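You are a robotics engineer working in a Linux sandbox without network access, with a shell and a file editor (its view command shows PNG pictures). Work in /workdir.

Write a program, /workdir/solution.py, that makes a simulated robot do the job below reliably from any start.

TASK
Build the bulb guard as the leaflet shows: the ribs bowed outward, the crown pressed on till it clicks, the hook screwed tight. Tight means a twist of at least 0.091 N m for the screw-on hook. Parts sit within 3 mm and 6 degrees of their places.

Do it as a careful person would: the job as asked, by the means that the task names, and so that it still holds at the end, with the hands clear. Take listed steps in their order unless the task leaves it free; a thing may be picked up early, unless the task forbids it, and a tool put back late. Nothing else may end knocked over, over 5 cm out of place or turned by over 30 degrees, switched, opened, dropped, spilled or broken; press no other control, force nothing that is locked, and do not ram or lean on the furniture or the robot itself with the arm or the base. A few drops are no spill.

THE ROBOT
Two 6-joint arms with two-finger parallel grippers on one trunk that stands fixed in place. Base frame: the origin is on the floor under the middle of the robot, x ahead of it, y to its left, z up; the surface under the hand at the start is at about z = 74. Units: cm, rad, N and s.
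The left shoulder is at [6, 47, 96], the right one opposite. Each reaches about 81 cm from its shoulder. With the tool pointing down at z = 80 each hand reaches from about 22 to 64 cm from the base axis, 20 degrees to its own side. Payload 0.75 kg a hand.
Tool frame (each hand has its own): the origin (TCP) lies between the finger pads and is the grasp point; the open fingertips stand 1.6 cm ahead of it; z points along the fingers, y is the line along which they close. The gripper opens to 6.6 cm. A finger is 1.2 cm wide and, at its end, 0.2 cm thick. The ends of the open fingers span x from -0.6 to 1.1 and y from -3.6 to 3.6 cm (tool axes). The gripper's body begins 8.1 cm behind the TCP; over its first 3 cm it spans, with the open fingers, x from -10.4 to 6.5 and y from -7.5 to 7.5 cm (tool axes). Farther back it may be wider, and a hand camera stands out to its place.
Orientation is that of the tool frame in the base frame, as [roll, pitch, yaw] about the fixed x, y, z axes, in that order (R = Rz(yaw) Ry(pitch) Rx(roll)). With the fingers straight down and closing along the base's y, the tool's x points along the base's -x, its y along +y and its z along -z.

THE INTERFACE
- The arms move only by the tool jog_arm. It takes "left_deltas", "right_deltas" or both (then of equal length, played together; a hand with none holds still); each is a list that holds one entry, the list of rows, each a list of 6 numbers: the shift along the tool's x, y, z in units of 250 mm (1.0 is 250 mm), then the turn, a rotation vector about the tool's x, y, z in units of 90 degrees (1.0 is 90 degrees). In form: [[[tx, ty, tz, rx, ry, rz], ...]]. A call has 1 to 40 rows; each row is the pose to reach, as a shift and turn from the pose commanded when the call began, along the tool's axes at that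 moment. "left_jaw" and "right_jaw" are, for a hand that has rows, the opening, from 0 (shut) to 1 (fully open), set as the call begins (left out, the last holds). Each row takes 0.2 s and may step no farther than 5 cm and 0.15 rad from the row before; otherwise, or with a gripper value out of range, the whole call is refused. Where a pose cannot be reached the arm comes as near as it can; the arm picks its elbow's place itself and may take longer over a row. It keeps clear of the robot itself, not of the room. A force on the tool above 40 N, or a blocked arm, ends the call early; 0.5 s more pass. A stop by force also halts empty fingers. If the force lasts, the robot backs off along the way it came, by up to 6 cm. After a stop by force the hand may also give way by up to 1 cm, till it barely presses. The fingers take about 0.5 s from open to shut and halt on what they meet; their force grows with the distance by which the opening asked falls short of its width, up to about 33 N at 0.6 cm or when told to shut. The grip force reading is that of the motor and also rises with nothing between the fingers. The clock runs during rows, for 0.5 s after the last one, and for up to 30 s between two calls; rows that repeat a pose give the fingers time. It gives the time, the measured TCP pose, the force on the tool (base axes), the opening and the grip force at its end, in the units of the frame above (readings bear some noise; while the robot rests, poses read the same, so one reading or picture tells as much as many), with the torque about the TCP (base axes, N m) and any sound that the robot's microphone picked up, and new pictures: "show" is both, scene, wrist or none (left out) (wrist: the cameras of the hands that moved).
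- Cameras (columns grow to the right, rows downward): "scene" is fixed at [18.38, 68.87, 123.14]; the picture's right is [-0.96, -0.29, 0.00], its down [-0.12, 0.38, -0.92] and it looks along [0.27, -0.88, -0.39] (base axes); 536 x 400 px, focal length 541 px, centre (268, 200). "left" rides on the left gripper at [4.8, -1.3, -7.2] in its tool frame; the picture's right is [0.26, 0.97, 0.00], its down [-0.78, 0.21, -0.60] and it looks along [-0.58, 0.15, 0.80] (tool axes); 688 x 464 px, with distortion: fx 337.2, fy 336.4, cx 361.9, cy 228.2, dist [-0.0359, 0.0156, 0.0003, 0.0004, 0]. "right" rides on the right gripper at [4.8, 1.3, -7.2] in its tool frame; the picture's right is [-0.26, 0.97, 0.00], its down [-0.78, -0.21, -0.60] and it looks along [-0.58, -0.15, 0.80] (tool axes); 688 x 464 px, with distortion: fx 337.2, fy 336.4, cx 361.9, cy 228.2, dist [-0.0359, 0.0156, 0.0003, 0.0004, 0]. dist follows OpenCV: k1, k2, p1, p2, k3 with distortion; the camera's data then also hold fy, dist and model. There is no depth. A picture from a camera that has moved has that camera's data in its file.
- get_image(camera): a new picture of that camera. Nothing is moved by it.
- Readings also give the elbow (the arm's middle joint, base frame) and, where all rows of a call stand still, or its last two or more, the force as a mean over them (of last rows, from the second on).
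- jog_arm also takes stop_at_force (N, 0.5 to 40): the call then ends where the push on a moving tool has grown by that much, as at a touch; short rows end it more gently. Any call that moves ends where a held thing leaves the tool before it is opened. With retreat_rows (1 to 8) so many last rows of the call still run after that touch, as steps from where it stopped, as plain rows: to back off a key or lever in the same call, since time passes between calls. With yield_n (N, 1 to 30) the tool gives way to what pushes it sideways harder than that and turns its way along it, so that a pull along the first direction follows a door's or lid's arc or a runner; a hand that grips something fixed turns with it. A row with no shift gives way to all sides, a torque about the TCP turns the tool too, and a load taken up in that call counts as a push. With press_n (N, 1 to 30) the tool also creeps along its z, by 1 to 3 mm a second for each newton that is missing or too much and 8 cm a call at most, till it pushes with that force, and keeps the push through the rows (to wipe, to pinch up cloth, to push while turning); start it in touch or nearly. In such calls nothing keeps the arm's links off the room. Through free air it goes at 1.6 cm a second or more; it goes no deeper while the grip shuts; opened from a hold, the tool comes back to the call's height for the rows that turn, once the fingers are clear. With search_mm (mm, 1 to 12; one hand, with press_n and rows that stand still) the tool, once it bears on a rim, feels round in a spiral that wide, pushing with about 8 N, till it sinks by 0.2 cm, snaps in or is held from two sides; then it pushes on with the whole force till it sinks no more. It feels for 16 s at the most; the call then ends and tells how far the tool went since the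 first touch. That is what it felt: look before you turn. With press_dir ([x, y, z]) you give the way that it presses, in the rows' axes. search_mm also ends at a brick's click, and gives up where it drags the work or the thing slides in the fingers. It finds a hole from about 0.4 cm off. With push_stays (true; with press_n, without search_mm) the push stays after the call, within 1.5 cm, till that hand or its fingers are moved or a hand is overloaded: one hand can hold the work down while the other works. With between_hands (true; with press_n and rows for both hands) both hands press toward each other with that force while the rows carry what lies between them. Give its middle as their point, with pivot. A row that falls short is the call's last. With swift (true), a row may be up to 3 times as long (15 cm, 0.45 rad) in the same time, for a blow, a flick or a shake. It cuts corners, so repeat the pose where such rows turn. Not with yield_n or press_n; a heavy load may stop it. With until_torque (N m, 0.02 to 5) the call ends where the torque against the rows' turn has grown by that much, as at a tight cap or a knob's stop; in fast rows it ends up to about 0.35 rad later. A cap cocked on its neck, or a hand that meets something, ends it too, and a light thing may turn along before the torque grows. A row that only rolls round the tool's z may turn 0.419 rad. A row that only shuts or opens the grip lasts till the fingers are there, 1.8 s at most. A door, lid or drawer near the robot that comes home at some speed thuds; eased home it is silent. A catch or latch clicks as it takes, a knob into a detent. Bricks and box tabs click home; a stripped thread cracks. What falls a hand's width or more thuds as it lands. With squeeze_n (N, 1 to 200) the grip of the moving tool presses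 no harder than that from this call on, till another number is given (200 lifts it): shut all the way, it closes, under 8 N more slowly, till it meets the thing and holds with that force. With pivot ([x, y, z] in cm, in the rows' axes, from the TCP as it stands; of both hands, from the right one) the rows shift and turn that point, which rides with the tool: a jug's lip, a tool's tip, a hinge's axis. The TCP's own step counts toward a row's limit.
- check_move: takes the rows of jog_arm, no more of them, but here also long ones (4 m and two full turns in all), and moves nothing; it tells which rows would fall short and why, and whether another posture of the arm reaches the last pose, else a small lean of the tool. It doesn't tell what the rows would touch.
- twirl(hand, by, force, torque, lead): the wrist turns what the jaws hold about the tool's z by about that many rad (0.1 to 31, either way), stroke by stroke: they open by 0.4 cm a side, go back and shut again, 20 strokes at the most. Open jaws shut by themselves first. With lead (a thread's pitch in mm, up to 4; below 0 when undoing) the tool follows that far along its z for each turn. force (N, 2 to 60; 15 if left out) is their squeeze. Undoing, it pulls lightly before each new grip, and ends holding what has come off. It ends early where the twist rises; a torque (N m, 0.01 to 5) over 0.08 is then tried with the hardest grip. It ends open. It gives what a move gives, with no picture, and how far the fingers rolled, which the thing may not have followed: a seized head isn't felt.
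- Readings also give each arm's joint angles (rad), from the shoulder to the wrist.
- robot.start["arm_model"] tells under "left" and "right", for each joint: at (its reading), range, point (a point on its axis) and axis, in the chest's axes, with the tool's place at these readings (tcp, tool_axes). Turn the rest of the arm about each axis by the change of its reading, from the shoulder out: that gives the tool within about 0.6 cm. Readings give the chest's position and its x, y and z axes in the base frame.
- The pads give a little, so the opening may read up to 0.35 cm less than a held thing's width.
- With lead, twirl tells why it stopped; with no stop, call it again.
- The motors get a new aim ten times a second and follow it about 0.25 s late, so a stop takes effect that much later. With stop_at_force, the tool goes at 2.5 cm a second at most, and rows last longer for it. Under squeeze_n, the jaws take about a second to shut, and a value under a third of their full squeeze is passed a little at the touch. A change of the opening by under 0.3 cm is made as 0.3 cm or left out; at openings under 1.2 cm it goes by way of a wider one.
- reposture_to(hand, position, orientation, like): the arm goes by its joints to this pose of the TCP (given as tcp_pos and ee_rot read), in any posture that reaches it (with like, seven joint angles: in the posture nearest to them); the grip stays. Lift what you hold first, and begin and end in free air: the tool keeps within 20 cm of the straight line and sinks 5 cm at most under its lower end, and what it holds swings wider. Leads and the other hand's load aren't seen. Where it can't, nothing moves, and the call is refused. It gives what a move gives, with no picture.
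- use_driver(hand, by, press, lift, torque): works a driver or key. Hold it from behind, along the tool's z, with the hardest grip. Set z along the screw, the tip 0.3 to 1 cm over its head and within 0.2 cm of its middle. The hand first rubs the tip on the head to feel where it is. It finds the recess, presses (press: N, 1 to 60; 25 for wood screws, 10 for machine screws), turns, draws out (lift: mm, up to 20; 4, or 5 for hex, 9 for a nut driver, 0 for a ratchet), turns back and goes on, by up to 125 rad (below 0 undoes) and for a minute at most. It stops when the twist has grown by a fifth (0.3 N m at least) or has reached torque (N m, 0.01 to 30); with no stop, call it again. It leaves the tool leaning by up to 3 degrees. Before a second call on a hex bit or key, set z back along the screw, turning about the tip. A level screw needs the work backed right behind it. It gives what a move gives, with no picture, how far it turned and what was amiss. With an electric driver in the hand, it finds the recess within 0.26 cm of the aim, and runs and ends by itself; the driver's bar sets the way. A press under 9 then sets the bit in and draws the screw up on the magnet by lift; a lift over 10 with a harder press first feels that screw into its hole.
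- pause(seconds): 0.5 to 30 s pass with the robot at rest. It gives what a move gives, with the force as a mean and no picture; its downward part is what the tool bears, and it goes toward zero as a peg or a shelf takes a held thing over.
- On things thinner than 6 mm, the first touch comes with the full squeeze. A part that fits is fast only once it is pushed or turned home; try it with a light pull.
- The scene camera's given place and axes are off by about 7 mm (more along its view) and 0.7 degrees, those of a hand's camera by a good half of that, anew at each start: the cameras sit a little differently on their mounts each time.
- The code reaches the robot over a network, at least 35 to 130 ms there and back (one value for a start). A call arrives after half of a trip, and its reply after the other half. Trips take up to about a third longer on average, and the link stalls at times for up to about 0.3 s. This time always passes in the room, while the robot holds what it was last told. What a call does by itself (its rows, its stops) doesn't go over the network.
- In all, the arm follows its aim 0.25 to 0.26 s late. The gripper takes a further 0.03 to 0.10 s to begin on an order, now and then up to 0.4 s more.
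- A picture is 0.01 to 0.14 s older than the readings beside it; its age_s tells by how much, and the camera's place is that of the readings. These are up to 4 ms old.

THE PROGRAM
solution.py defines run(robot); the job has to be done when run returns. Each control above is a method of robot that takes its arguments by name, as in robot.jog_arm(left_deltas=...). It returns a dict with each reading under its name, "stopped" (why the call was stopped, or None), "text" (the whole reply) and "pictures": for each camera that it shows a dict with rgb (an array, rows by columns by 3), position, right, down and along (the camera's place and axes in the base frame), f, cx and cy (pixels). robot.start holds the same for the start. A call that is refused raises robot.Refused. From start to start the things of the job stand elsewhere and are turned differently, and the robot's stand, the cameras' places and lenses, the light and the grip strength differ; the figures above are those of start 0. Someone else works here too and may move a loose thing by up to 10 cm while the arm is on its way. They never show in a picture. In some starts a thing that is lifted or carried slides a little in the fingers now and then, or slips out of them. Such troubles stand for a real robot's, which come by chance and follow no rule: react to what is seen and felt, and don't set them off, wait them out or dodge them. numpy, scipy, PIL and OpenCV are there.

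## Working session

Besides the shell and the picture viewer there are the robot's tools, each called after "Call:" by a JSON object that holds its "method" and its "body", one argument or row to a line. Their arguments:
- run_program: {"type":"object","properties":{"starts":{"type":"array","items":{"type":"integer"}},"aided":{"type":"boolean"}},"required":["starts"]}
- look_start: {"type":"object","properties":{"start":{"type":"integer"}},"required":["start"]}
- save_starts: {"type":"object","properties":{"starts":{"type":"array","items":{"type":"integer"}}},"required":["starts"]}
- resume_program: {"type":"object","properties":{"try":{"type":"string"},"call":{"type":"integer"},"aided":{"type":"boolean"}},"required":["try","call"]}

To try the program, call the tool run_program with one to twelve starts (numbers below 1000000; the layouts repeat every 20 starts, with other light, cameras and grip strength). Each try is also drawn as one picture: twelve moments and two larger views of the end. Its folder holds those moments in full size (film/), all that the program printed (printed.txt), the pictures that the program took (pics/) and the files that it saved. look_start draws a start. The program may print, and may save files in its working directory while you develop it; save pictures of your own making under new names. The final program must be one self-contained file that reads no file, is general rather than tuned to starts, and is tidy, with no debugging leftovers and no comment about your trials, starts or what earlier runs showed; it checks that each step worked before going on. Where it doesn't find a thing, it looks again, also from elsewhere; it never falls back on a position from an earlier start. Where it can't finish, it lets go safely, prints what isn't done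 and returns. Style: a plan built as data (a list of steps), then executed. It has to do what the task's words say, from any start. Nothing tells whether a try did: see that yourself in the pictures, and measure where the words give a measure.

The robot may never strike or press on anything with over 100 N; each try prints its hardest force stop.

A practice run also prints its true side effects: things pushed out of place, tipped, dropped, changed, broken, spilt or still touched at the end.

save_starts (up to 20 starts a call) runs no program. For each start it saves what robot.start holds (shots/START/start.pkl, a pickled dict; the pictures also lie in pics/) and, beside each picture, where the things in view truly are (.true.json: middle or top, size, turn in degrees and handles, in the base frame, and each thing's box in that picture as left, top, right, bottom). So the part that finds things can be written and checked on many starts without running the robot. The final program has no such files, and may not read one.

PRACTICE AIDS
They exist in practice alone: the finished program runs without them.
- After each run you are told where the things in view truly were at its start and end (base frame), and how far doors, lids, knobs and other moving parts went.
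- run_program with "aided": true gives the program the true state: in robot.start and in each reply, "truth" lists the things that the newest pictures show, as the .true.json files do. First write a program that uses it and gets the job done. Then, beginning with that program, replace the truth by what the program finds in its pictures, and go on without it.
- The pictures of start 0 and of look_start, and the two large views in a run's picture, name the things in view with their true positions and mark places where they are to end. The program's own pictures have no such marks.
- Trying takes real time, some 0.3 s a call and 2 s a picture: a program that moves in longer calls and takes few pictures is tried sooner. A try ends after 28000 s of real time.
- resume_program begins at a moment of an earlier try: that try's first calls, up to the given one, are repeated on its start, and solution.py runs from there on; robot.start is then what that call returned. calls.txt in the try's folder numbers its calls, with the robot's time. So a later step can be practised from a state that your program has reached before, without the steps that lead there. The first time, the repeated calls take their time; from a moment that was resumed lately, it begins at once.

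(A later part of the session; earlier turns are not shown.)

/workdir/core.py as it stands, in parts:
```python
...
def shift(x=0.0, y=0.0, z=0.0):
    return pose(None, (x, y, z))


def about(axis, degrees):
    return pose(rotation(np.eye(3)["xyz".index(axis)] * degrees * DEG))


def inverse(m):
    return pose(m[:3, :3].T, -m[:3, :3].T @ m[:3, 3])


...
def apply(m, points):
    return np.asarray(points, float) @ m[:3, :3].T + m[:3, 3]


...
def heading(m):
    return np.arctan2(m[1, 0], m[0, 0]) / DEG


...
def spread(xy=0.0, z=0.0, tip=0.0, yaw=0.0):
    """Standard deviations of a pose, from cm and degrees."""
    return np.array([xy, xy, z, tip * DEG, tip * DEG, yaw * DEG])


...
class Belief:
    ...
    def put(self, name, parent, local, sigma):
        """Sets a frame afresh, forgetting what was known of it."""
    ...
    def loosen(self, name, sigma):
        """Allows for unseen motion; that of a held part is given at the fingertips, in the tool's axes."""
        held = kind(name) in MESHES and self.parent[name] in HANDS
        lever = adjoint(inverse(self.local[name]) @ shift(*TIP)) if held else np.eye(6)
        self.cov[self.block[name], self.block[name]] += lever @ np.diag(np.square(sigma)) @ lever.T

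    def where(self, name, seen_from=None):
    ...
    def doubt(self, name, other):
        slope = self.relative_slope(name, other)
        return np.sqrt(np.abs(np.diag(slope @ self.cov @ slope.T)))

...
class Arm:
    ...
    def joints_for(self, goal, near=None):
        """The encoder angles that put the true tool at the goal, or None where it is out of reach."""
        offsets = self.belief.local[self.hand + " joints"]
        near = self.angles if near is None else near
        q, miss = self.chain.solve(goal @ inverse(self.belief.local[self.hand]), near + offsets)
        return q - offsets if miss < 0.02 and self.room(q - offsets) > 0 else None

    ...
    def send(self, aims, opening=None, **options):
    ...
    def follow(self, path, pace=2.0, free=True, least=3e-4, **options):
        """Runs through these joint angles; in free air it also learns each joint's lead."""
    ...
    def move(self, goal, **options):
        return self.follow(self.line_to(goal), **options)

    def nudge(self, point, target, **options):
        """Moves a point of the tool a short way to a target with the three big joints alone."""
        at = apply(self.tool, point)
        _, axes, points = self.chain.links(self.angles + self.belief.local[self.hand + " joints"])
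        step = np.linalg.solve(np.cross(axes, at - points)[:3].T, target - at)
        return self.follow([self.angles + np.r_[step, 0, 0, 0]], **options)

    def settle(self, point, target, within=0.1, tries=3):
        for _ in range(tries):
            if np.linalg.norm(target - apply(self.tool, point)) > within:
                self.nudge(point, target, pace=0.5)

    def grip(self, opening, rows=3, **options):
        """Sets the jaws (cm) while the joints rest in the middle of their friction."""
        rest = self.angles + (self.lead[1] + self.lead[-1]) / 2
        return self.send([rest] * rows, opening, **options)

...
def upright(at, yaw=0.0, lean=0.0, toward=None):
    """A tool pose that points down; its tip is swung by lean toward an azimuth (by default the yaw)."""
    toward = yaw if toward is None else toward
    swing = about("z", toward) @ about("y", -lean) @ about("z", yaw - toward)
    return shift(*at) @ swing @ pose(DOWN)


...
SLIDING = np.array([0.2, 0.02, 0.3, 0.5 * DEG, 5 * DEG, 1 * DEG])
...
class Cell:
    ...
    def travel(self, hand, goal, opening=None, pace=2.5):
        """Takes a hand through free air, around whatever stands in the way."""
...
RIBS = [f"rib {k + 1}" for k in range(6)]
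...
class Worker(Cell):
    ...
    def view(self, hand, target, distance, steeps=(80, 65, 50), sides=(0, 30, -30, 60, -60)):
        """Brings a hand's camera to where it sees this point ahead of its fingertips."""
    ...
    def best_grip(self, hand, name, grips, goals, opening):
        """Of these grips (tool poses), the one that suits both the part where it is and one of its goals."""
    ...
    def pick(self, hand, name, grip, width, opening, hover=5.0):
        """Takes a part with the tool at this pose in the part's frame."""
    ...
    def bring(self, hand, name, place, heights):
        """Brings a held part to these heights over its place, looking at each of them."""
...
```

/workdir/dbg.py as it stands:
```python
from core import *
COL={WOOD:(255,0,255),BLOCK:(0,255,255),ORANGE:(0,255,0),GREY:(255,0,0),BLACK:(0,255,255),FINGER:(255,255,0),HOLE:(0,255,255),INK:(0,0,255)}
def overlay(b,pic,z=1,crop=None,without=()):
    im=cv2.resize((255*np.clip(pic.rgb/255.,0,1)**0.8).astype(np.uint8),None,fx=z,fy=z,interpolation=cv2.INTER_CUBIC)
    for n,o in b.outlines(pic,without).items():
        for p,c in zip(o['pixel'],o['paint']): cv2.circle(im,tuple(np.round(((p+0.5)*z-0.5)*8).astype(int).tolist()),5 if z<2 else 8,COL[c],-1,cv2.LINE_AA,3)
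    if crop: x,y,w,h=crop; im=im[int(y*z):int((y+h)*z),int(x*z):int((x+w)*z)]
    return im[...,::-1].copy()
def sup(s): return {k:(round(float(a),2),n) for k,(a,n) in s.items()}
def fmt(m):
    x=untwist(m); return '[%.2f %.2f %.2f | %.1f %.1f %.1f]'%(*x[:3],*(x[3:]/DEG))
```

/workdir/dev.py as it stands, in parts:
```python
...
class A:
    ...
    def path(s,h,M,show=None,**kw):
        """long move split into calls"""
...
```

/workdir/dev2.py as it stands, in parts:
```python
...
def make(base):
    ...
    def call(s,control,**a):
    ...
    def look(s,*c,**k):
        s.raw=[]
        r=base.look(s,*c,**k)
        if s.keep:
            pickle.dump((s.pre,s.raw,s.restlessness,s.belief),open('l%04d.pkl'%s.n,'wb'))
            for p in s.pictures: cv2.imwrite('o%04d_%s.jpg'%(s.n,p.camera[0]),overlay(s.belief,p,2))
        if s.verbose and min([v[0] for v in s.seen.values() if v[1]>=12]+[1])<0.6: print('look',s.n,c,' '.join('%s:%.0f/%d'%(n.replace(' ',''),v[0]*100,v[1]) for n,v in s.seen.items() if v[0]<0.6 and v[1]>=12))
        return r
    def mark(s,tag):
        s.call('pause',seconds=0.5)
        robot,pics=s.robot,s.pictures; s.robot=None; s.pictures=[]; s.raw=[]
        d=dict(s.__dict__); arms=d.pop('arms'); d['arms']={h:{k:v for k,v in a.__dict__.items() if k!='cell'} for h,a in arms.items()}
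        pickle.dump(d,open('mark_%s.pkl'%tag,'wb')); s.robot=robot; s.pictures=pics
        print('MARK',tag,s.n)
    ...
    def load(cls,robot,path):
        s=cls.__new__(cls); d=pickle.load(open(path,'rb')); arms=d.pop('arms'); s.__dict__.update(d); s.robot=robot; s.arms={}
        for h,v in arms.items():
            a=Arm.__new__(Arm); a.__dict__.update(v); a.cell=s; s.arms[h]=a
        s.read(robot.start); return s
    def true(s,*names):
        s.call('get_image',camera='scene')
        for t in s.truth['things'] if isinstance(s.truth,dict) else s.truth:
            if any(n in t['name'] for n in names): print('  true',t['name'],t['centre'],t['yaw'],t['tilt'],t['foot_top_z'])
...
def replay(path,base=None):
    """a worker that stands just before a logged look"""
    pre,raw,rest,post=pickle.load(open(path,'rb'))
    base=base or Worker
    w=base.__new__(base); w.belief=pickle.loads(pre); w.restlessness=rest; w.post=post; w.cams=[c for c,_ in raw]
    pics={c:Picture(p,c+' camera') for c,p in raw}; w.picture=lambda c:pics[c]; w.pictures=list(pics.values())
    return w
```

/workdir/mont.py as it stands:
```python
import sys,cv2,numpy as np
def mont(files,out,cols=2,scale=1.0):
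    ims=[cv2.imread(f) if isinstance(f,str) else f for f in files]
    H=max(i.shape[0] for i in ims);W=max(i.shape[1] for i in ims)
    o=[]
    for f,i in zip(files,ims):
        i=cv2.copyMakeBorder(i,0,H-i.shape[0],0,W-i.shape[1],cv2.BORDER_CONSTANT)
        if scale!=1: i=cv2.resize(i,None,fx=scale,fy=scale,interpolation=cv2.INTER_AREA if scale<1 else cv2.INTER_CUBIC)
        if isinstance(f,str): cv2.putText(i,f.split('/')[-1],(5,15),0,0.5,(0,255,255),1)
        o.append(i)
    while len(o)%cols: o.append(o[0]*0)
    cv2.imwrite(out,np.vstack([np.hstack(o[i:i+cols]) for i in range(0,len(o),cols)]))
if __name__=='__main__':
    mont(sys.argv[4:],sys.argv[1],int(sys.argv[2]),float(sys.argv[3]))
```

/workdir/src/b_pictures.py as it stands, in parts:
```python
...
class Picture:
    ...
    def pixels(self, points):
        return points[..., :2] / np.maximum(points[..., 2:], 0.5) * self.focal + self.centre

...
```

Call:
{"method": "resume_program", "body": {
  "try": "020_start2",
  "call": 175
}}

```text
start 2: the program ran to its end; ended at 672 s after 211 calls; force stops 0; side effects: guard crown is still touched; picture: runs/022_start2/film.png
truly, at the start (base frame, cm): guard collar middle [43.1, -0.6, 76.9], turned -92.0 degrees; holder bush middle [36.0, 12.6, 77.3], turned -92.0 degrees; curved guard rib middle [39.4, 20.0, 82.9], turned -2.0 degrees; curved guard rib middle [39.6, 26.2, 82.9], turned -2.0 degrees; curved guard rib middle [39.8, 32.4, 82.9], turned -2.0 degrees; curved guard rib middle [37.2, -21.0, 82.9], turned -2.0 degrees; curved guard rib middle [37.0, -27.2, 82.9], turned -2.0 degrees; curved guard rib middle [36.9, -33.4, 82.9], turned -2.0 degrees; guard hoop middle [51.1, 18.1, 76.8], turned -92.0 degrees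; guard crown middle [51.1, -17.9, 77.7], turned -92.0 degrees; screw-on hook middle [35.7, -13.0, 78.9], turned -92.0 degrees; bulb guard jig board middle [43.1, -0.6, 75.6], turned -92.0 degrees; bulb guard leaflet middle [73.3, 5.2, 87.3], turned -93.0 degrees
truly, at the end (base frame, cm): guard collar middle [32.6, 0.8, 76.9], turned -91.0 degrees; holder bush middle [32.7, 0.8, 77.7], turned 28.0 degrees; curved guard rib middle [36.4, 3.0, 83.2], turned 29.0 degrees; curved guard rib middle [32.7, 4.8, 83.3], turned 88.0 degrees; curved guard rib middle [28.8, 3.2, 83.2], turned 148.0 degrees; curved guard rib middle [36.3, -1.4, 83.2], turned -31.0 degrees; curved guard rib middle [32.5, -3.5, 83.2], turned -90.0 degrees; curved guard rib middle [28.7, -1.2, 83.2], turned -152.0 degrees; guard hoop middle [32.5, 0.9, 83.8], turned -122.0 degrees; guard crown middle [27.7, -3.2, 108.1], turned 21.0 degrees; screw-on hook middle [35.7, -13.0, 78.9], turned -92.0 degrees; bulb guard jig board middle [43.1, -0.6, 75.6], turned -92.0 degrees
[0.01 0.2  0.74] [0.04 0.05 1.3 ] [ 0.01 -0.13 -0.12] rib 4 [-0.00 -0.00 -0.00 | -1.1 2.6 -0.2] 1.00 55 [-10.92 0.92 0.00 | 0.0 -0.0 32.5]
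look 224 ('right',) hook:58/19
[-0.12  0.02  1.21] [-0.15  0.07  1.28] [ 0.   -0.03  1.15] [ 0.06  0.11 -0.14] rib 5 [0.00 0.01 -0.00 | 0.4 2.7 -0.1] 1.00 64 [-10.83 0.95 0.00 | 0.0 -0.0 32.4]
[-0.06 -0.01  1.31] [-0.16 -0.11  1.29] [-0.18 -0.09  1.39] [-0.16 -0.04  1.3 ] [-0.27 -0.03  1.37] [-0.09 -0.16  1.36] [-0.16  0.03  1.3 ] [-0.32 -0.18  1.41] [ 0.05  0.   -0.04] rib 6 [0.00 0.01 0.00 | -0.3 2.8 0.2] 0.89 55 [-10.53 1.49 0.00 | 0.0 -0.0 30.2]
MARK ribs 337
look 359 ('left',) rib3:57/51
look 361 ('left',) rib3:33/67
[-0.09 0.05 9.02 | 0.0 0.1 -60.2] [0.24 -5.72 2.37 | -43.5 174.6 1.6] 0.31
look 364 ('left',) holders:57/120 rib1:48/58 rib2:38/74
[0.02 0.12 6.90 | -1.2 -1.0 0.0] (np.float64(0.758893280632411), 253)
MARK hoop 366
2.25 [0.34 -0.01 3.06 | -72.2 163.4 0.8]
MARK crown 379
50 [ 0.84  0.    1.74  0.85  0.89 -1.17]
90 [ 0.74  0.07  2.12  2.06  1.05 -2.32]
105 [ 0.75  0.2   2.16  2.32  1.33 -2.55]
```

```bash
cd /workdir && ls runs/022_start2/pics | grep png | tail -4; python3 - <<'EOF'
import cv2,glob,numpy as np
fs=sorted(glob.glob('runs/022_start2/pics/*scene.png'))[-2:]
out=[]
for f in fs:
    im=cv2.imread(f); m=(im[...,2].astype(int)-im[...,1]>40)&(im[...,2].astype(int)-im[...,0]>60); m[200:]=0; m[:,:250]=0
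    y,x=np.nonzero(m); x,y=int(np.median(x)),int(np.median(y)); print(x,y)
    im=cv2.copyMakeBorder(im,60,60,60,60,cv2.BORDER_CONSTANT)
    out.append(cv2.resize(im[y+10:y+110,x+10:x+110],None,fx=7,fy=7,interpolation=cv2.INTER_CUBIC))
cv2.imwrite('my/a.png',np.hstack(out))
EOF
```

```text
427_right.png
431_scene.png
433_scene.png
435_scene.png
439 149
439 149
```

View /workdir/my/a.png

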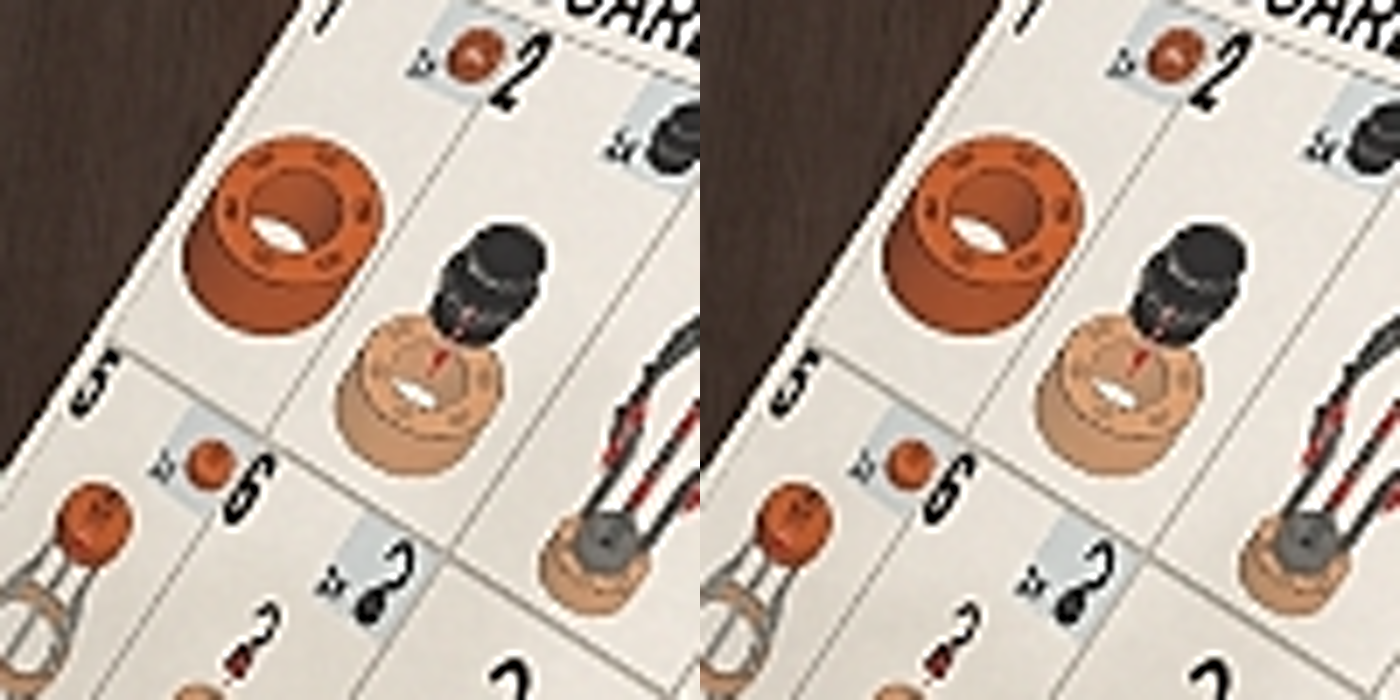

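```bash
cd /workdir && python3 - <<'EOF'
import cv2,glob,numpy as np
fs=sorted(glob.glob('runs/022_start2/pics/*scene.png'))[-2:]
cv2.imwrite('my/a.png',np.hstack([cv2.resize(cv2.imread(f)[60:240,130:330],None,fx=4,fy=4,interpolation=cv2.INTER_CUBIC) for f in fs]))
EOF
```

```text
(no output)
```

View /workdir/my/a.png

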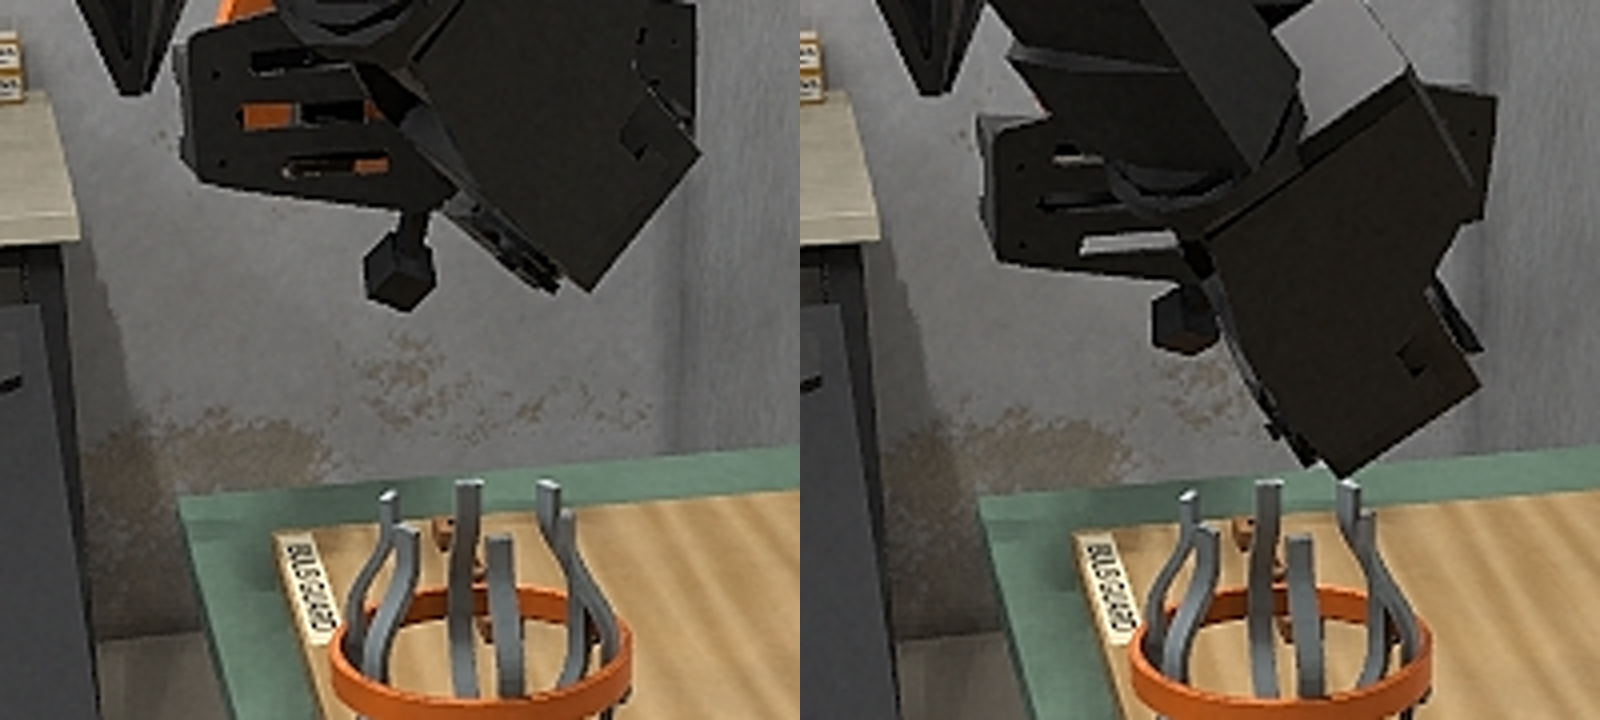

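```bash
cd /workdir && tail -3 runs/022_start2/calls.txt; cat > solution.py <<'EOF'
import sys; sys.path.insert(0,'/workdir')
from dev2 import *
def run(robot):
    w=make(Worker).load(robot,'/workdir/runs/022_start2/mark_crown.pkl'); b=w.belief
    h='right';a=w.arms[h]; l=w.arms['left']
    w.travel(h,upright((38,-20,104),50))
    for lean in (50,90):
        q=a.joints_for(upright((28,-7,108),90,lean)); a.follow([q])
    for k,(pos,lean) in enumerate((((28,14,112),50),((28,8,107),60),((28,5,106),60))):
        q=l.joints_for(upright(pos,-90,lean)); print(q)
        l.follow([q]); r=w.call('get_image',camera='left')
        cv2.imwrite('under%d.png'%k,r['pictures']['left']['rgb'][...,::-1]); w.look('left'); print(w.seen)
EOF
```

```text
384 670.0 s get_image
385 672.4 s jog_arm
386 672.5 s get_image
```

Call:
{"method": "resume_program", "body": {
  "try": "022_start2",
  "call": 379
}}

```text
start 2: the program ran to its end; ended at 682 s after 12 calls; force stops 0; side effects: guard crown is still touched; picture: runs/023_start2/film.png
truly, at the start (base frame, cm): guard collar middle [43.1, -0.6, 76.9], turned -92.0 degrees; holder bush middle [36.0, 12.6, 77.3], turned -92.0 degrees; curved guard rib middle [39.4, 20.0, 82.9], turned -2.0 degrees; curved guard rib middle [39.6, 26.2, 82.9], turned -2.0 degrees; curved guard rib middle [39.8, 32.4, 82.9], turned -2.0 degrees; curved guard rib middle [37.2, -21.0, 82.9], turned -2.0 degrees; curved guard rib middle [37.0, -27.2, 82.9], turned -2.0 degrees; curved guard rib middle [36.9, -33.4, 82.9], turned -2.0 degrees; guard hoop middle [51.1, 18.1, 76.8], turned -92.0 degrees; guard crown middle [51.1, -17.9, 77.7], turned -92.0 degrees; screw-on hook middle [35.7, -13.0, 78.9], turned -92.0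 degrees; bulb guard jig board middle [43.1, -0.6, 75.6], turned -92.0 degrees; bulb guard leaflet middle [73.3, 5.2, 87.3], turned -93.0 degrees
truly, at the end (base frame, cm): guard collar middle [32.6, 0.8, 76.9], turned -91.0 degrees; holder bush middle [32.7, 0.8, 77.7], turned 28.0 degrees; curved guard rib middle [36.4, 3.0, 83.2], turned 29.0 degrees; curved guard rib middle [32.7, 4.8, 83.3], turned 88.0 degrees; curved guard rib middle [28.8, 3.2, 83.2], turned 148.0 degrees; curved guard rib middle [36.3, -1.4, 83.2], turned -31.0 degrees; curved guard rib middle [32.5, -3.5, 83.2], turned -90.0 degrees; curved guard rib middle [28.7, -1.2, 83.2], turned -152.0 degrees; guard hoop middle [32.5, 0.9, 83.8], turned -122.0 degrees; guard crown middle [27.7, -5.3, 107.5], turned 0.0 degrees; screw-on hook middle [35.7, -13.0, 78.9], turned -92.0 degrees; bulb guard jig board middle [43.1, -0.6, 75.6], turned -92.0 degrees
[ 0.67 -0.25  1.88  0.77  1.08 -1.14]
{'board': (np.float64(1.0), 107), 'holders': (np.float64(0.8292682926829268), 41), 'crown': (np.float64(1.0), 69), 'left': (np.float64(0.9921259842519685), 127)}
[ 0.76 -0.12  2.01  1.14  0.8  -1.49]
{'board': (np.float64(1.0), 83), 'holders': (np.float64(0.3333333333333333), 6), 'crown': (np.float64(0.9841269841269841), 63), 'left': (np.float64(0.984251968503937), 127)}
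[ 0.83 -0.04  1.96  1.16  0.73 -1.49]
{'board': (np.float64(1.0), 86), 'crown': (np.float64(1.0), 57), 'left': (np.float64(0.9606299212598425), 127)}
```

```bash
cd /workdir && python3 mont.py my/a.png 3 0.9 runs/023_start2/under*.png
```

```text
(no output)
```

View /workdir/my/a.png

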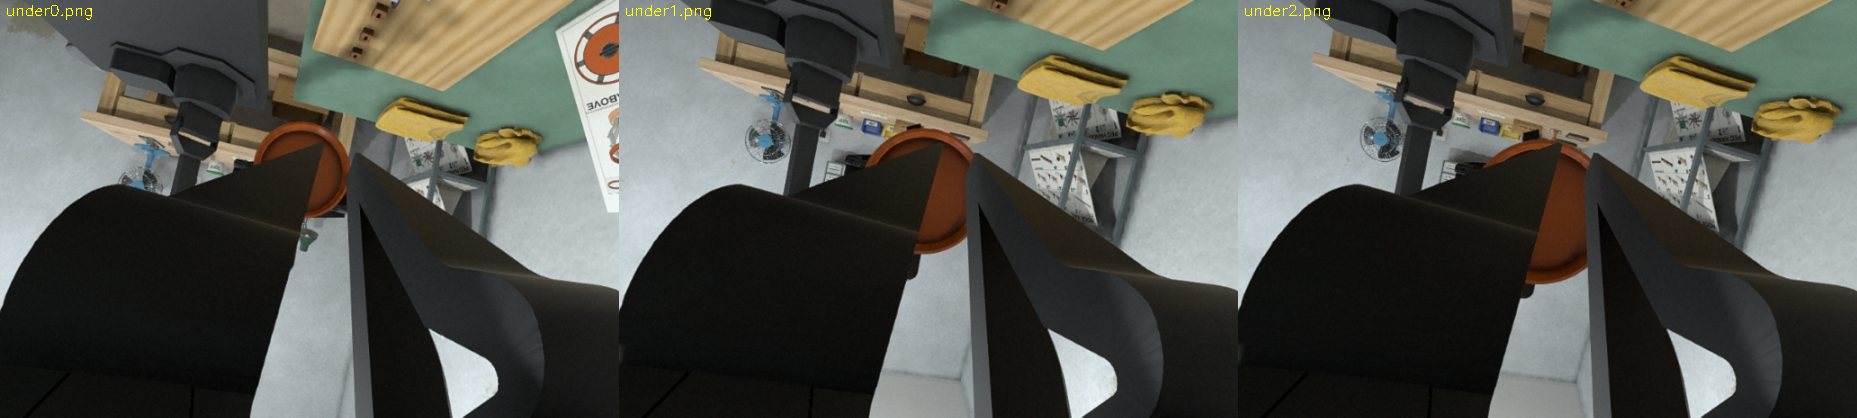

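```bash
cd /workdir && python3 - <<'EOF'
import cv2,numpy as np
o=[]
for k,(x,y) in enumerate(((335,190),(345,210),(345,235))):
    im=cv2.imread('runs/023_start2/under%d.png'%k)[y-90:y+90,x-90:x+90]
    o.append(cv2.resize((255*(im/255.)**0.6).astype(np.uint8),None,fx=3.2,fy=3.2,interpolation=cv2.INTER_CUBIC))
cv2.imwrite('my/a.png',np.hstack(o))
EOF
```

```text
(no output)
```

View /workdir/my/a.png

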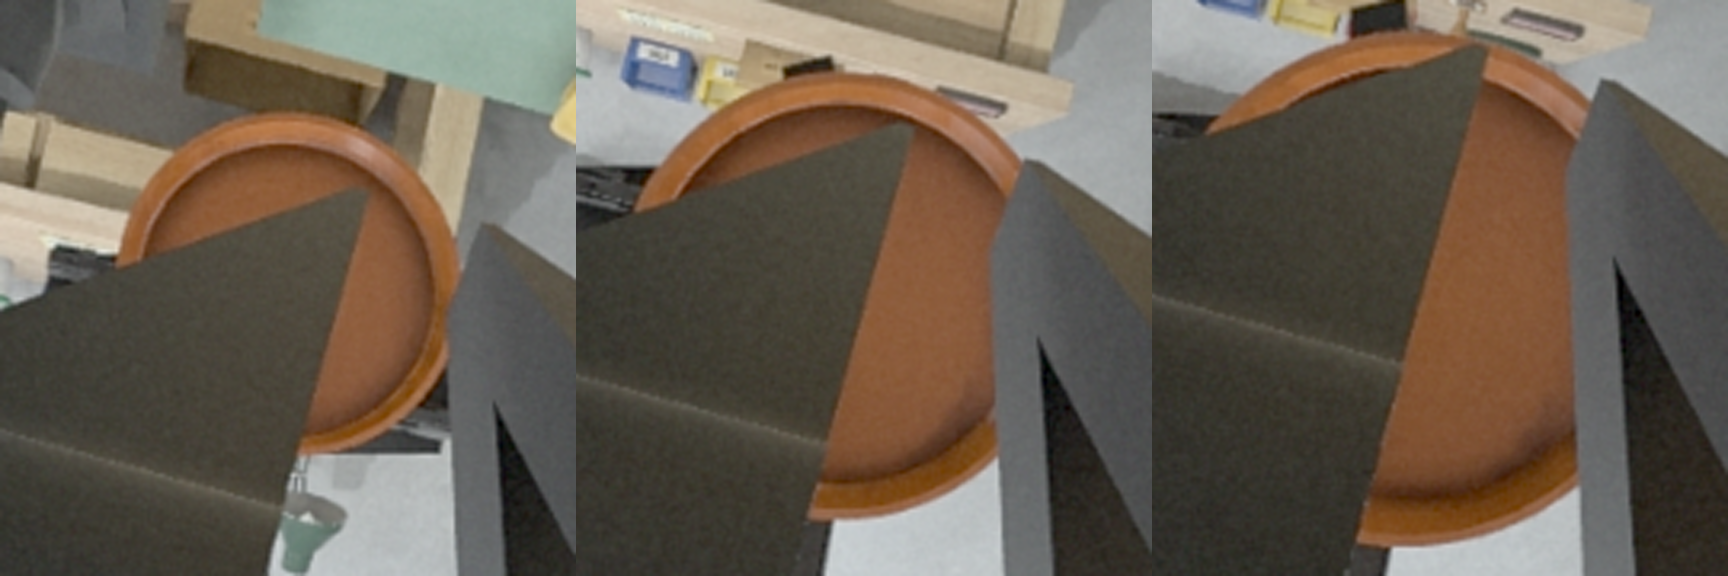

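```bash
cd /workdir && cat > solution.py <<'EOF'
import sys; sys.path.insert(0,'/workdir')
from dev2 import *
def run(robot):
    w=make(Worker).load(robot,'/workdir/runs/022_start2/mark_crown.pkl'); b=w.belief
    h='right';a=w.arms[h]; l=w.arms['left']; n='crown'
    b.loosen('rib 2',spread(tip=3)); b.local['rib 2']=b.local['rib 2']@about('y',-4)
    for r in ('rib 1','rib 3','rib 4','rib 5','rib 6'): b.local[r]=b.local[r]@about('y',-2)
    yaw=heading(b.where(n,'collar'))
    place=lambda: b.where('collar')@shift(z=14.05)@about('z',yaw)
    rel=lambda: fmt(inverse(place())@b.where(n))
    w.bring(h,n,place,(2.5,)); print(rel())
    w.view('left',apply(place(),(0,0,-3)),24,steeps=(30,40,50)); w.look('left'); w.look('left',h); print(rel(),b.doubt(n,'collar')*[10,10,10,57,57,57])
    for r in RIBS: print(r,np.round(apply(b.where(r,'collar'),(.48,0,13.8)),2),end=' ')
    for z in (.8,.3):
        a.move(shift(z=z)@place()@b.where(h,n),pace=.5); a.settle(b.where(n,h)[:3,3],apply(place(),(0,0,z))); w.look('left',h); print(rel())
    w.mark('over')
    for z in (-.2,-.6,-1.0):
        a.nudge(b.where(n,h)[:3,3],apply(place(),(0,0,z)),pace=.2,free=False); w.look('left'); print(z,rel(),w.reply['right_ft_force'])
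    for f in (5,10,15,22,30):
        r=a.send([a.aim]*10,press_n=f); print(f,r['right_ft_force'],r.get('right_mean force'),r['time'])
        b.loosen(n,SLIDING/3); w.look('left'); print(rel())
        if 'heard' in r: break
    w.true('collar','crown','rib','hoop')
    w.mark('pressed')
EOF
```

```text
(no output)
```

Call:
{"method": "resume_program", "body": {
  "try": "022_start2",
  "call": 379,
  "aided": true
}}

```text
start 2: the program ran to its end; ended at 727 s after 27 calls; force stops 0; side effects: guard crown is still touched; picture: runs/024_start2/film.png
truly, at the start (base frame, cm): guard collar middle [43.1, -0.6, 76.9], turned -92.0 degrees; holder bush middle [36.0, 12.6, 77.3], turned -92.0 degrees; curved guard rib middle [39.4, 20.0, 82.9], turned -2.0 degrees; curved guard rib middle [39.6, 26.2, 82.9], turned -2.0 degrees; curved guard rib middle [39.8, 32.4, 82.9], turned -2.0 degrees; curved guard rib middle [37.2, -21.0, 82.9], turned -2.0 degrees; curved guard rib middle [37.0, -27.2, 82.9], turned -2.0 degrees; curved guard rib middle [36.9, -33.4, 82.9], turned -2.0 degrees; guard hoop middle [51.1, 18.1, 76.8], turned -92.0 degrees; guard crown middle [51.1, -17.9, 77.7], turned -92.0 degrees; screw-on hook middle [35.7, -13.0, 78.9], turned -92.0 degrees; bulb guard jig board middle [43.1, -0.6, 75.6], turned -92.0 degrees; bulb guard leaflet middle [73.3, 5.2, 87.3], turned -93.0 degrees
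truly, at the end (base frame, cm): guard collar middle [32.6, 0.8, 77.0], turned -93.0 degrees; holder bush middle [32.7, 0.8, 77.8], turned 27.0 degrees; curved guard rib middle [36.5, 2.9, 83.2], turned 28.0 degrees; curved guard rib middle [32.9, 4.9, 83.3], turned 87.0 degrees; curved guard rib middle [29.0, 3.2, 83.3], turned 146.0 degrees; curved guard rib middle [36.4, -1.4, 83.2], turned -32.0 degrees; curved guard rib middle [32.5, -3.4, 83.3], turned -90.0 degrees; curved guard rib middle [28.8, -1.1, 83.3], turned -153.0 degrees; guard hoop middle [32.7, 1.0, 83.9], turned -124.0 degrees; guard crown middle [32.8, 0.9, 90.8], turned -92.0 degrees; screw-on hook middle [35.7, -13.0, 78.9], turned -92.0 degrees; bulb guard jig board middle [43.1, -0.6, 75.6], turned -92.0 degrees; bulb guard leaflet middle [73.3, 5.2, 87.3], turned -93.0 degrees
[0.11 0.40 2.14 | 0.2 0.3 0.6]
look 383 ('left',) holders:60/164 crown:48/21
[-0.05 0.41 1.55 | -0.2 0.8 0.7] [0.23 0.19 0.27 0.18 0.18 0.71]
rib 1 [ 3.65  0.09 14.04] rib 2 [ 1.47  2.47 14.04] rib 3 [-1.66  3.4  14.01] rib 4 [ 1.77 -2.92 14.03] rib 5 [-1.63 -2.94 14.02] rib 6 [-3.58  0.18 14.04] [0.13 0.28 1.14 | 0.3 -0.1 0.1]
[0.02 0.09 0.47 | 0.1 0.1 -0.0]
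MARK over 396
-0.2 [0.00 -0.06 -0.45 | -0.6 0.6 -0.1] [-0.3, 0.5, 0.8]
look 400 ('left',) holders:56/163 collar:53/15 bush:59/22
-0.6 [-0.01 0.01 -0.67 | -0.7 0.6 0.1] [-2.8, -3.3, -0.1]
look 402 ('left',) collar:54/13 bush:50/20
-1.0 [0.01 0.11 -0.81 | -0.7 0.5 0.2] [-3.1, -5.1, 1.4]
   call 403 jog_arm None {'heard': 'snap'}
5 [-3.3, -4.9, 2.6] [-1.08, -2.18, 5.74] 722.8
look 404 ('left',) rib6:55/71 bush:33/54
[0.10 0.11 -0.91 | -0.9 0.8 0.1]
  true guard collar [32.6, 0.8, 77.0] -93.0 1 [76.1, 77.8]
  true curved guard rib [36.5, 2.9, 83.2] 28.0 1 [76.2, 90.1]
  true curved guard rib [32.9, 4.9, 83.3] 87.0 3 [76.3, 90.3]
  true curved guard rib [29.0, 3.2, 83.3] 146.0 1 [76.4, 90.2]
  true curved guard rib [36.4, -1.4, 83.2] -32.0 1 [76.3, 90.1]
  true curved guard rib [32.5, -3.4, 83.3] -90.0 1 [76.4, 90.2]
  true curved guard rib [28.8, -1.2, 83.3] -153.0 1 [76.4, 90.3]
  true guard hoop [32.7, 1.0, 83.9] -124.0 1 [83.0, 84.7]
  true guard crown [32.8, 0.9, 90.8] -92.0 1 [89.1, 92.6]
MARK pressed 406
```

```bash
cd /workdir && ls runs/024_start2/pics | grep left.png | tail -1; python3 - <<'EOF'
import cv2,glob,numpy as np
a=cv2.imread(sorted(glob.glob('runs/024_start2/pics/*left.png'))[-1]); b=cv2.imread('runs/024_start2/o0404_l.jpg')
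cv2.imwrite('my/a.png',np.hstack([cv2.resize(a[:300,200:500],None,fx=2.6,fy=2.6,interpolation=cv2.INTER_CUBIC),cv2.resize(b[:600,400:1000],(780,780))]))
EOF
```

```text
456_left.png
```

View /workdir/my/a.png

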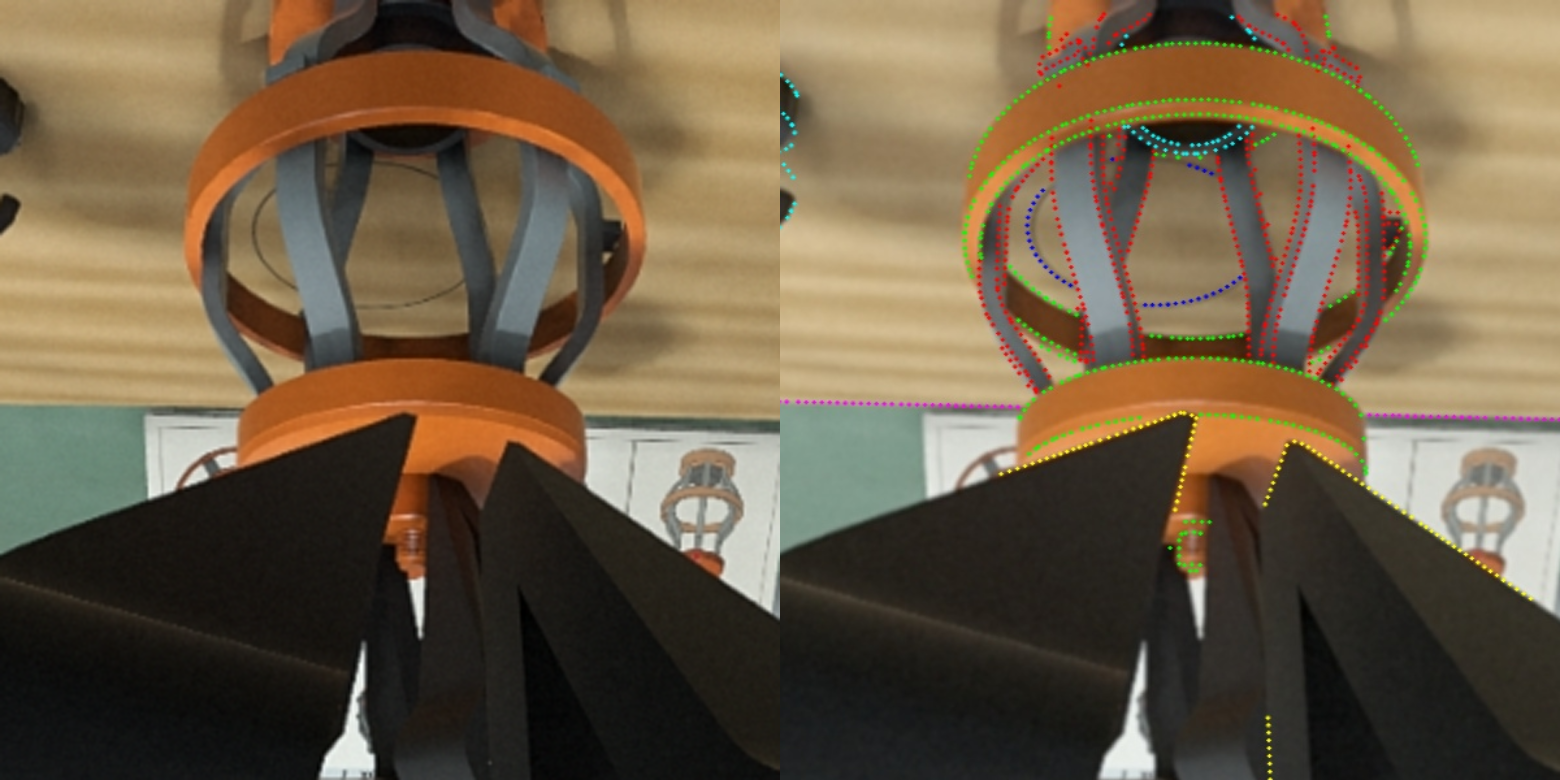

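```bash
cd /workdir && cat > solution.py <<'EOF'
import sys; sys.path.insert(0,'/workdir')
from dev2 import *
def run(robot):
    w=make(Worker).load(robot,'/workdir/runs/024_start2/mark_pressed.pkl'); b=w.belief
    h='right';a=w.arms[h]; l=w.arms['left']; n='hook'
    a.grip(4.2); w.restlessness.pop('crown'); b.put('crown','collar',shift(z=13.1),spread(.1,.1,1,0)); b.loosen('collar',spread(.2,yaw=2))
    a.move(shift(z=4)@a.tool,pace=1); l.grip(6.6); w.look('left',h); print(fmt(b.where('crown','collar')))
    grips=[(b.where(n)@upright((0,0,1.98),yaw)@shift(-.12),0) for yaw in (0,180)]
    g,goal=w.best_grip(h,n,grips,[b.where(n)],4.6)
    w.pick(h,n,g,2.6,4.6,hover=6); a.move(shift(z=3)@a.tool,pace=1); w.look(h); print(a.opening,fmt(b.where(n,h)),a.angles)
    stud=lambda: b.where('crown')@shift(z=3.33)
    best=None
    for yaw in range(0,360,15):
        q=a.joints_for(stud()@about('z',yaw)@shift(z=2)@b.where(h,n))
        if q is not None and (best is None or abs(q[5]+2.5)<best[0]): best=(abs(q[5]+2.5),yaw)
    place=lambda: stud()@about('z',best[1])
    rel=lambda: fmt(inverse(place())@b.where(n))
    w.bring(h,n,place,(2.5,)); w.look('left'); print(rel(),a.angles)
    for z in (.8,.3):
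        a.move(shift(z=z)@place()@b.where(h,n),pace=.5); a.settle(b.where(n,h)[:3,3],apply(place(),(0,0,z))); w.look('left',h); print(rel())
    w.mark('stud')
    for z in (-.2,-.4):
        a.nudge(b.where(n,h)[:3,3],apply(place(),(0,0,z)),pace=.2,free=False); w.look('left'); print(z,rel(),w.reply['right_ft_force'])
    for i in range(5):
        r=w.call('jog_arm',right_deltas=[[[0,0,0,0,0,k*.2/1.5708] for k in range(1,6)]],press_n=4)
        print(rel(),r['right_ft_force'],r['right_wrist_torque'],a.angles)
    w.look('left'); print(rel(),fmt(b.where('collar','board')))
    w.mark('turned')
EOF
```

```text
(no output)
```

Call:
{"method": "resume_program", "body": {
  "try": "024_start2",
  "call": 406
}}

```text
start 2: the program crashed; ended at 751 s after 11 calls; force stops 0; side effects: none; picture: runs/025_start2/film.png
truly, at the start (base frame, cm): guard collar middle [43.1, -0.6, 76.9], turned -92.0 degrees; holder bush middle [36.0, 12.6, 77.3], turned -92.0 degrees; curved guard rib middle [39.4, 20.0, 82.9], turned -2.0 degrees; curved guard rib middle [39.6, 26.2, 82.9], turned -2.0 degrees; curved guard rib middle [39.8, 32.4, 82.9], turned -2.0 degrees; curved guard rib middle [37.2, -21.0, 82.9], turned -2.0 degrees; curved guard rib middle [37.0, -27.2, 82.9], turned -2.0 degrees; curved guard rib middle [36.9, -33.4, 82.9], turned -2.0 degrees; guard hoop middle [51.1, 18.1, 76.8], turned -92.0 degrees; guard crown middle [51.1, -17.9, 77.7], turned -92.0 degrees; screw-on hook middle [35.7, -13.0, 78.9], turned -92.0 degrees; bulb guard jig board middle [43.1, -0.6, 75.6], turned -92.0 degrees; bulb guard leaflet middle [73.3, 5.2, 87.3], turned -93.0 degrees
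truly, at the end (base frame, cm): guard collar middle [32.6, 0.8, 76.9], turned -93.0 degrees; holder bush middle [32.7, 0.8, 77.7], turned 27.0 degrees; curved guard rib middle [36.5, 2.8, 83.2], turned 28.0 degrees; curved guard rib middle [32.8, 4.8, 83.3], turned 87.0 degrees; curved guard rib middle [28.9, 3.1, 83.2], turned 147.0 degrees; curved guard rib middle [36.3, -1.5, 83.2], turned -31.0 degrees; curved guard rib middle [32.4, -3.5, 83.2], turned -91.0 degrees; curved guard rib middle [28.7, -1.2, 83.2], turned -153.0 degrees; guard hoop middle [32.6, 0.9, 83.8], turned -124.0 degrees; guard crown middle [32.6, 0.8, 90.8], turned -92.0 degrees; screw-on hook middle [35.7, -13.0, 78.9], turned -92.0 degrees; bulb guard jig board middle [43.1, -0.6, 75.6], turned -92.0 degrees; bulb guard leaflet middle [73.3, 5.2, 87.3], turned -93.0 degrees
look 411 ('left', 'right') rib4:54/37
[0.16 -0.01 13.02 | -0.1 -0.1 -0.0]
look 417 ('right',) hook:57/160
Traceback (most recent call last):
  File "solution.py", line 10, in run
    w.pick(h,n,g,2.6,4.6,hover=6); a.move(shift(z=3)@a.tool,pace=1); w.look(h); print(a.opening,fmt(b.where(n,h)),a.angles)
    ~~~~~~^^^^^^^^^^^^^^^^^^^^^^^
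  File "/workdir/core.py", line 1073, in pick
    raise Trouble(f"the {name} is not where it was")
core.Trouble: the hook is not where it was
```

```bash
cd /workdir && cat > t6.py <<'EOF'
from dev2 import *
from mont import mont
import glob
out=[]
for f in sys.argv[1:]:
    w=replay(f); b=w.post; p=w.pictures[-1]
    x,y=p.pixels(apply(b.where('hook',p.camera),(0,0,2.6))).astype(int); h=int(337*4/np.linalg.norm(b.where('hook',p.camera)[:3,3])*1.2)
    x,y=np.clip(x,h,688-h),np.clip(y,h,464-h); z=400/(2*h)
    out.append(cv2.resize((255*np.clip(p.rgb[y-h:y+h,x-h:x+h]/255,0,1)**.55).astype(np.uint8)[...,::-1],(400,400),interpolation=cv2.INTER_CUBIC))
    out.append(cv2.resize(overlay(b,p,3,(x-h,y-h,2*h,2*h)),(400,400)))
mont(out,'my/a.png',4,1)
EOF
python3 - <<'EOF'
import sys; sys.path.insert(0,'/workdir')
from dev2 import *
import glob
for f in sorted(glob.glob('/workdir/runs/02[025]_start2/l0*.pkl')):
    pre,raw,rest,b=pickle.load(open(f,'rb'))
    for c,_ in raw:
        p=b.where('hook',c+' camera')[:3,3]
        if 2<p[2]<26 and abs(p[0]/p[2])<.9 and -.6<p[1]/p[2]<0.0: print(f[14:],c,np.round(p),np.round(b.where(c+' camera','hook')[:3,3]))
EOF
```

```text
020_start2/l0181.pkl right [  8. -10.  17.] [-7.  3. 20.]
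020_start2/l0190.pkl right [-9. -3. 26.] [15.  4. 22.]
020_start2/l0195.pkl right [-9. -2. 25.] [15.  4. 22.]
020_start2/l0200.pkl right [-9. -3. 25.] [15.  4. 22.]
020_start2/l0208.pkl right [-9. -2. 24.] [15.  4. 20.]
020_start2/l0234.pkl right [ 5. -1. 24.] [15.  2. 20.]
022_start2/l0181.pkl right [  7. -10.  17.] [-7.  3. 20.]
022_start2/l0192.pkl right [-8. -3. 26.] [15.  4. 22.]
022_start2/l0199.pkl right [-9. -2. 25.] [15.  4. 21.]
022_start2/l0205.pkl right [-9. -2. 25.] [15.  4. 22.]
022_start2/l0214.pkl right [-8. -2. 24.] [15.  4. 20.]
022_start2/l0236.pkl right [ 6. -2. 25.] [15.  3. 22.]
022_start2/l0241.pkl right [ 6. -2. 25.] [15.  3. 22.]
022_start2/l0248.pkl right [ 6. -2. 25.] [15.  3. 21.]
022_start2/l0255.pkl right [ 6. -1. 24.] [15.  2. 20.]
022_start2/l0325.pkl right [ 14. -11.  19.] [14.  2. 22.]
022_start2/l0352.pkl left [-20. -12.  22.] [18.  8. 25.]
022_start2/l0364.pkl left [-20. -12.  22.] [18.  8. 25.]
025_start2/l0413.pkl right [ 0. -5. 16.] [ 5. -1. 16.]
025_start2/l0415.pkl right [ 0. -3. 12.] [ 5. -1. 12.]
025_start2/l0417.pkl right [ 0. -1. 10.] [ 5. -1.  9.]
```

```bash
cd /workdir && python3 t6.py runs/025_start2/l041{3,5,7}.pkl runs/022_start2/l0{181,214,255}.pkl
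```

```text
(no output)
```

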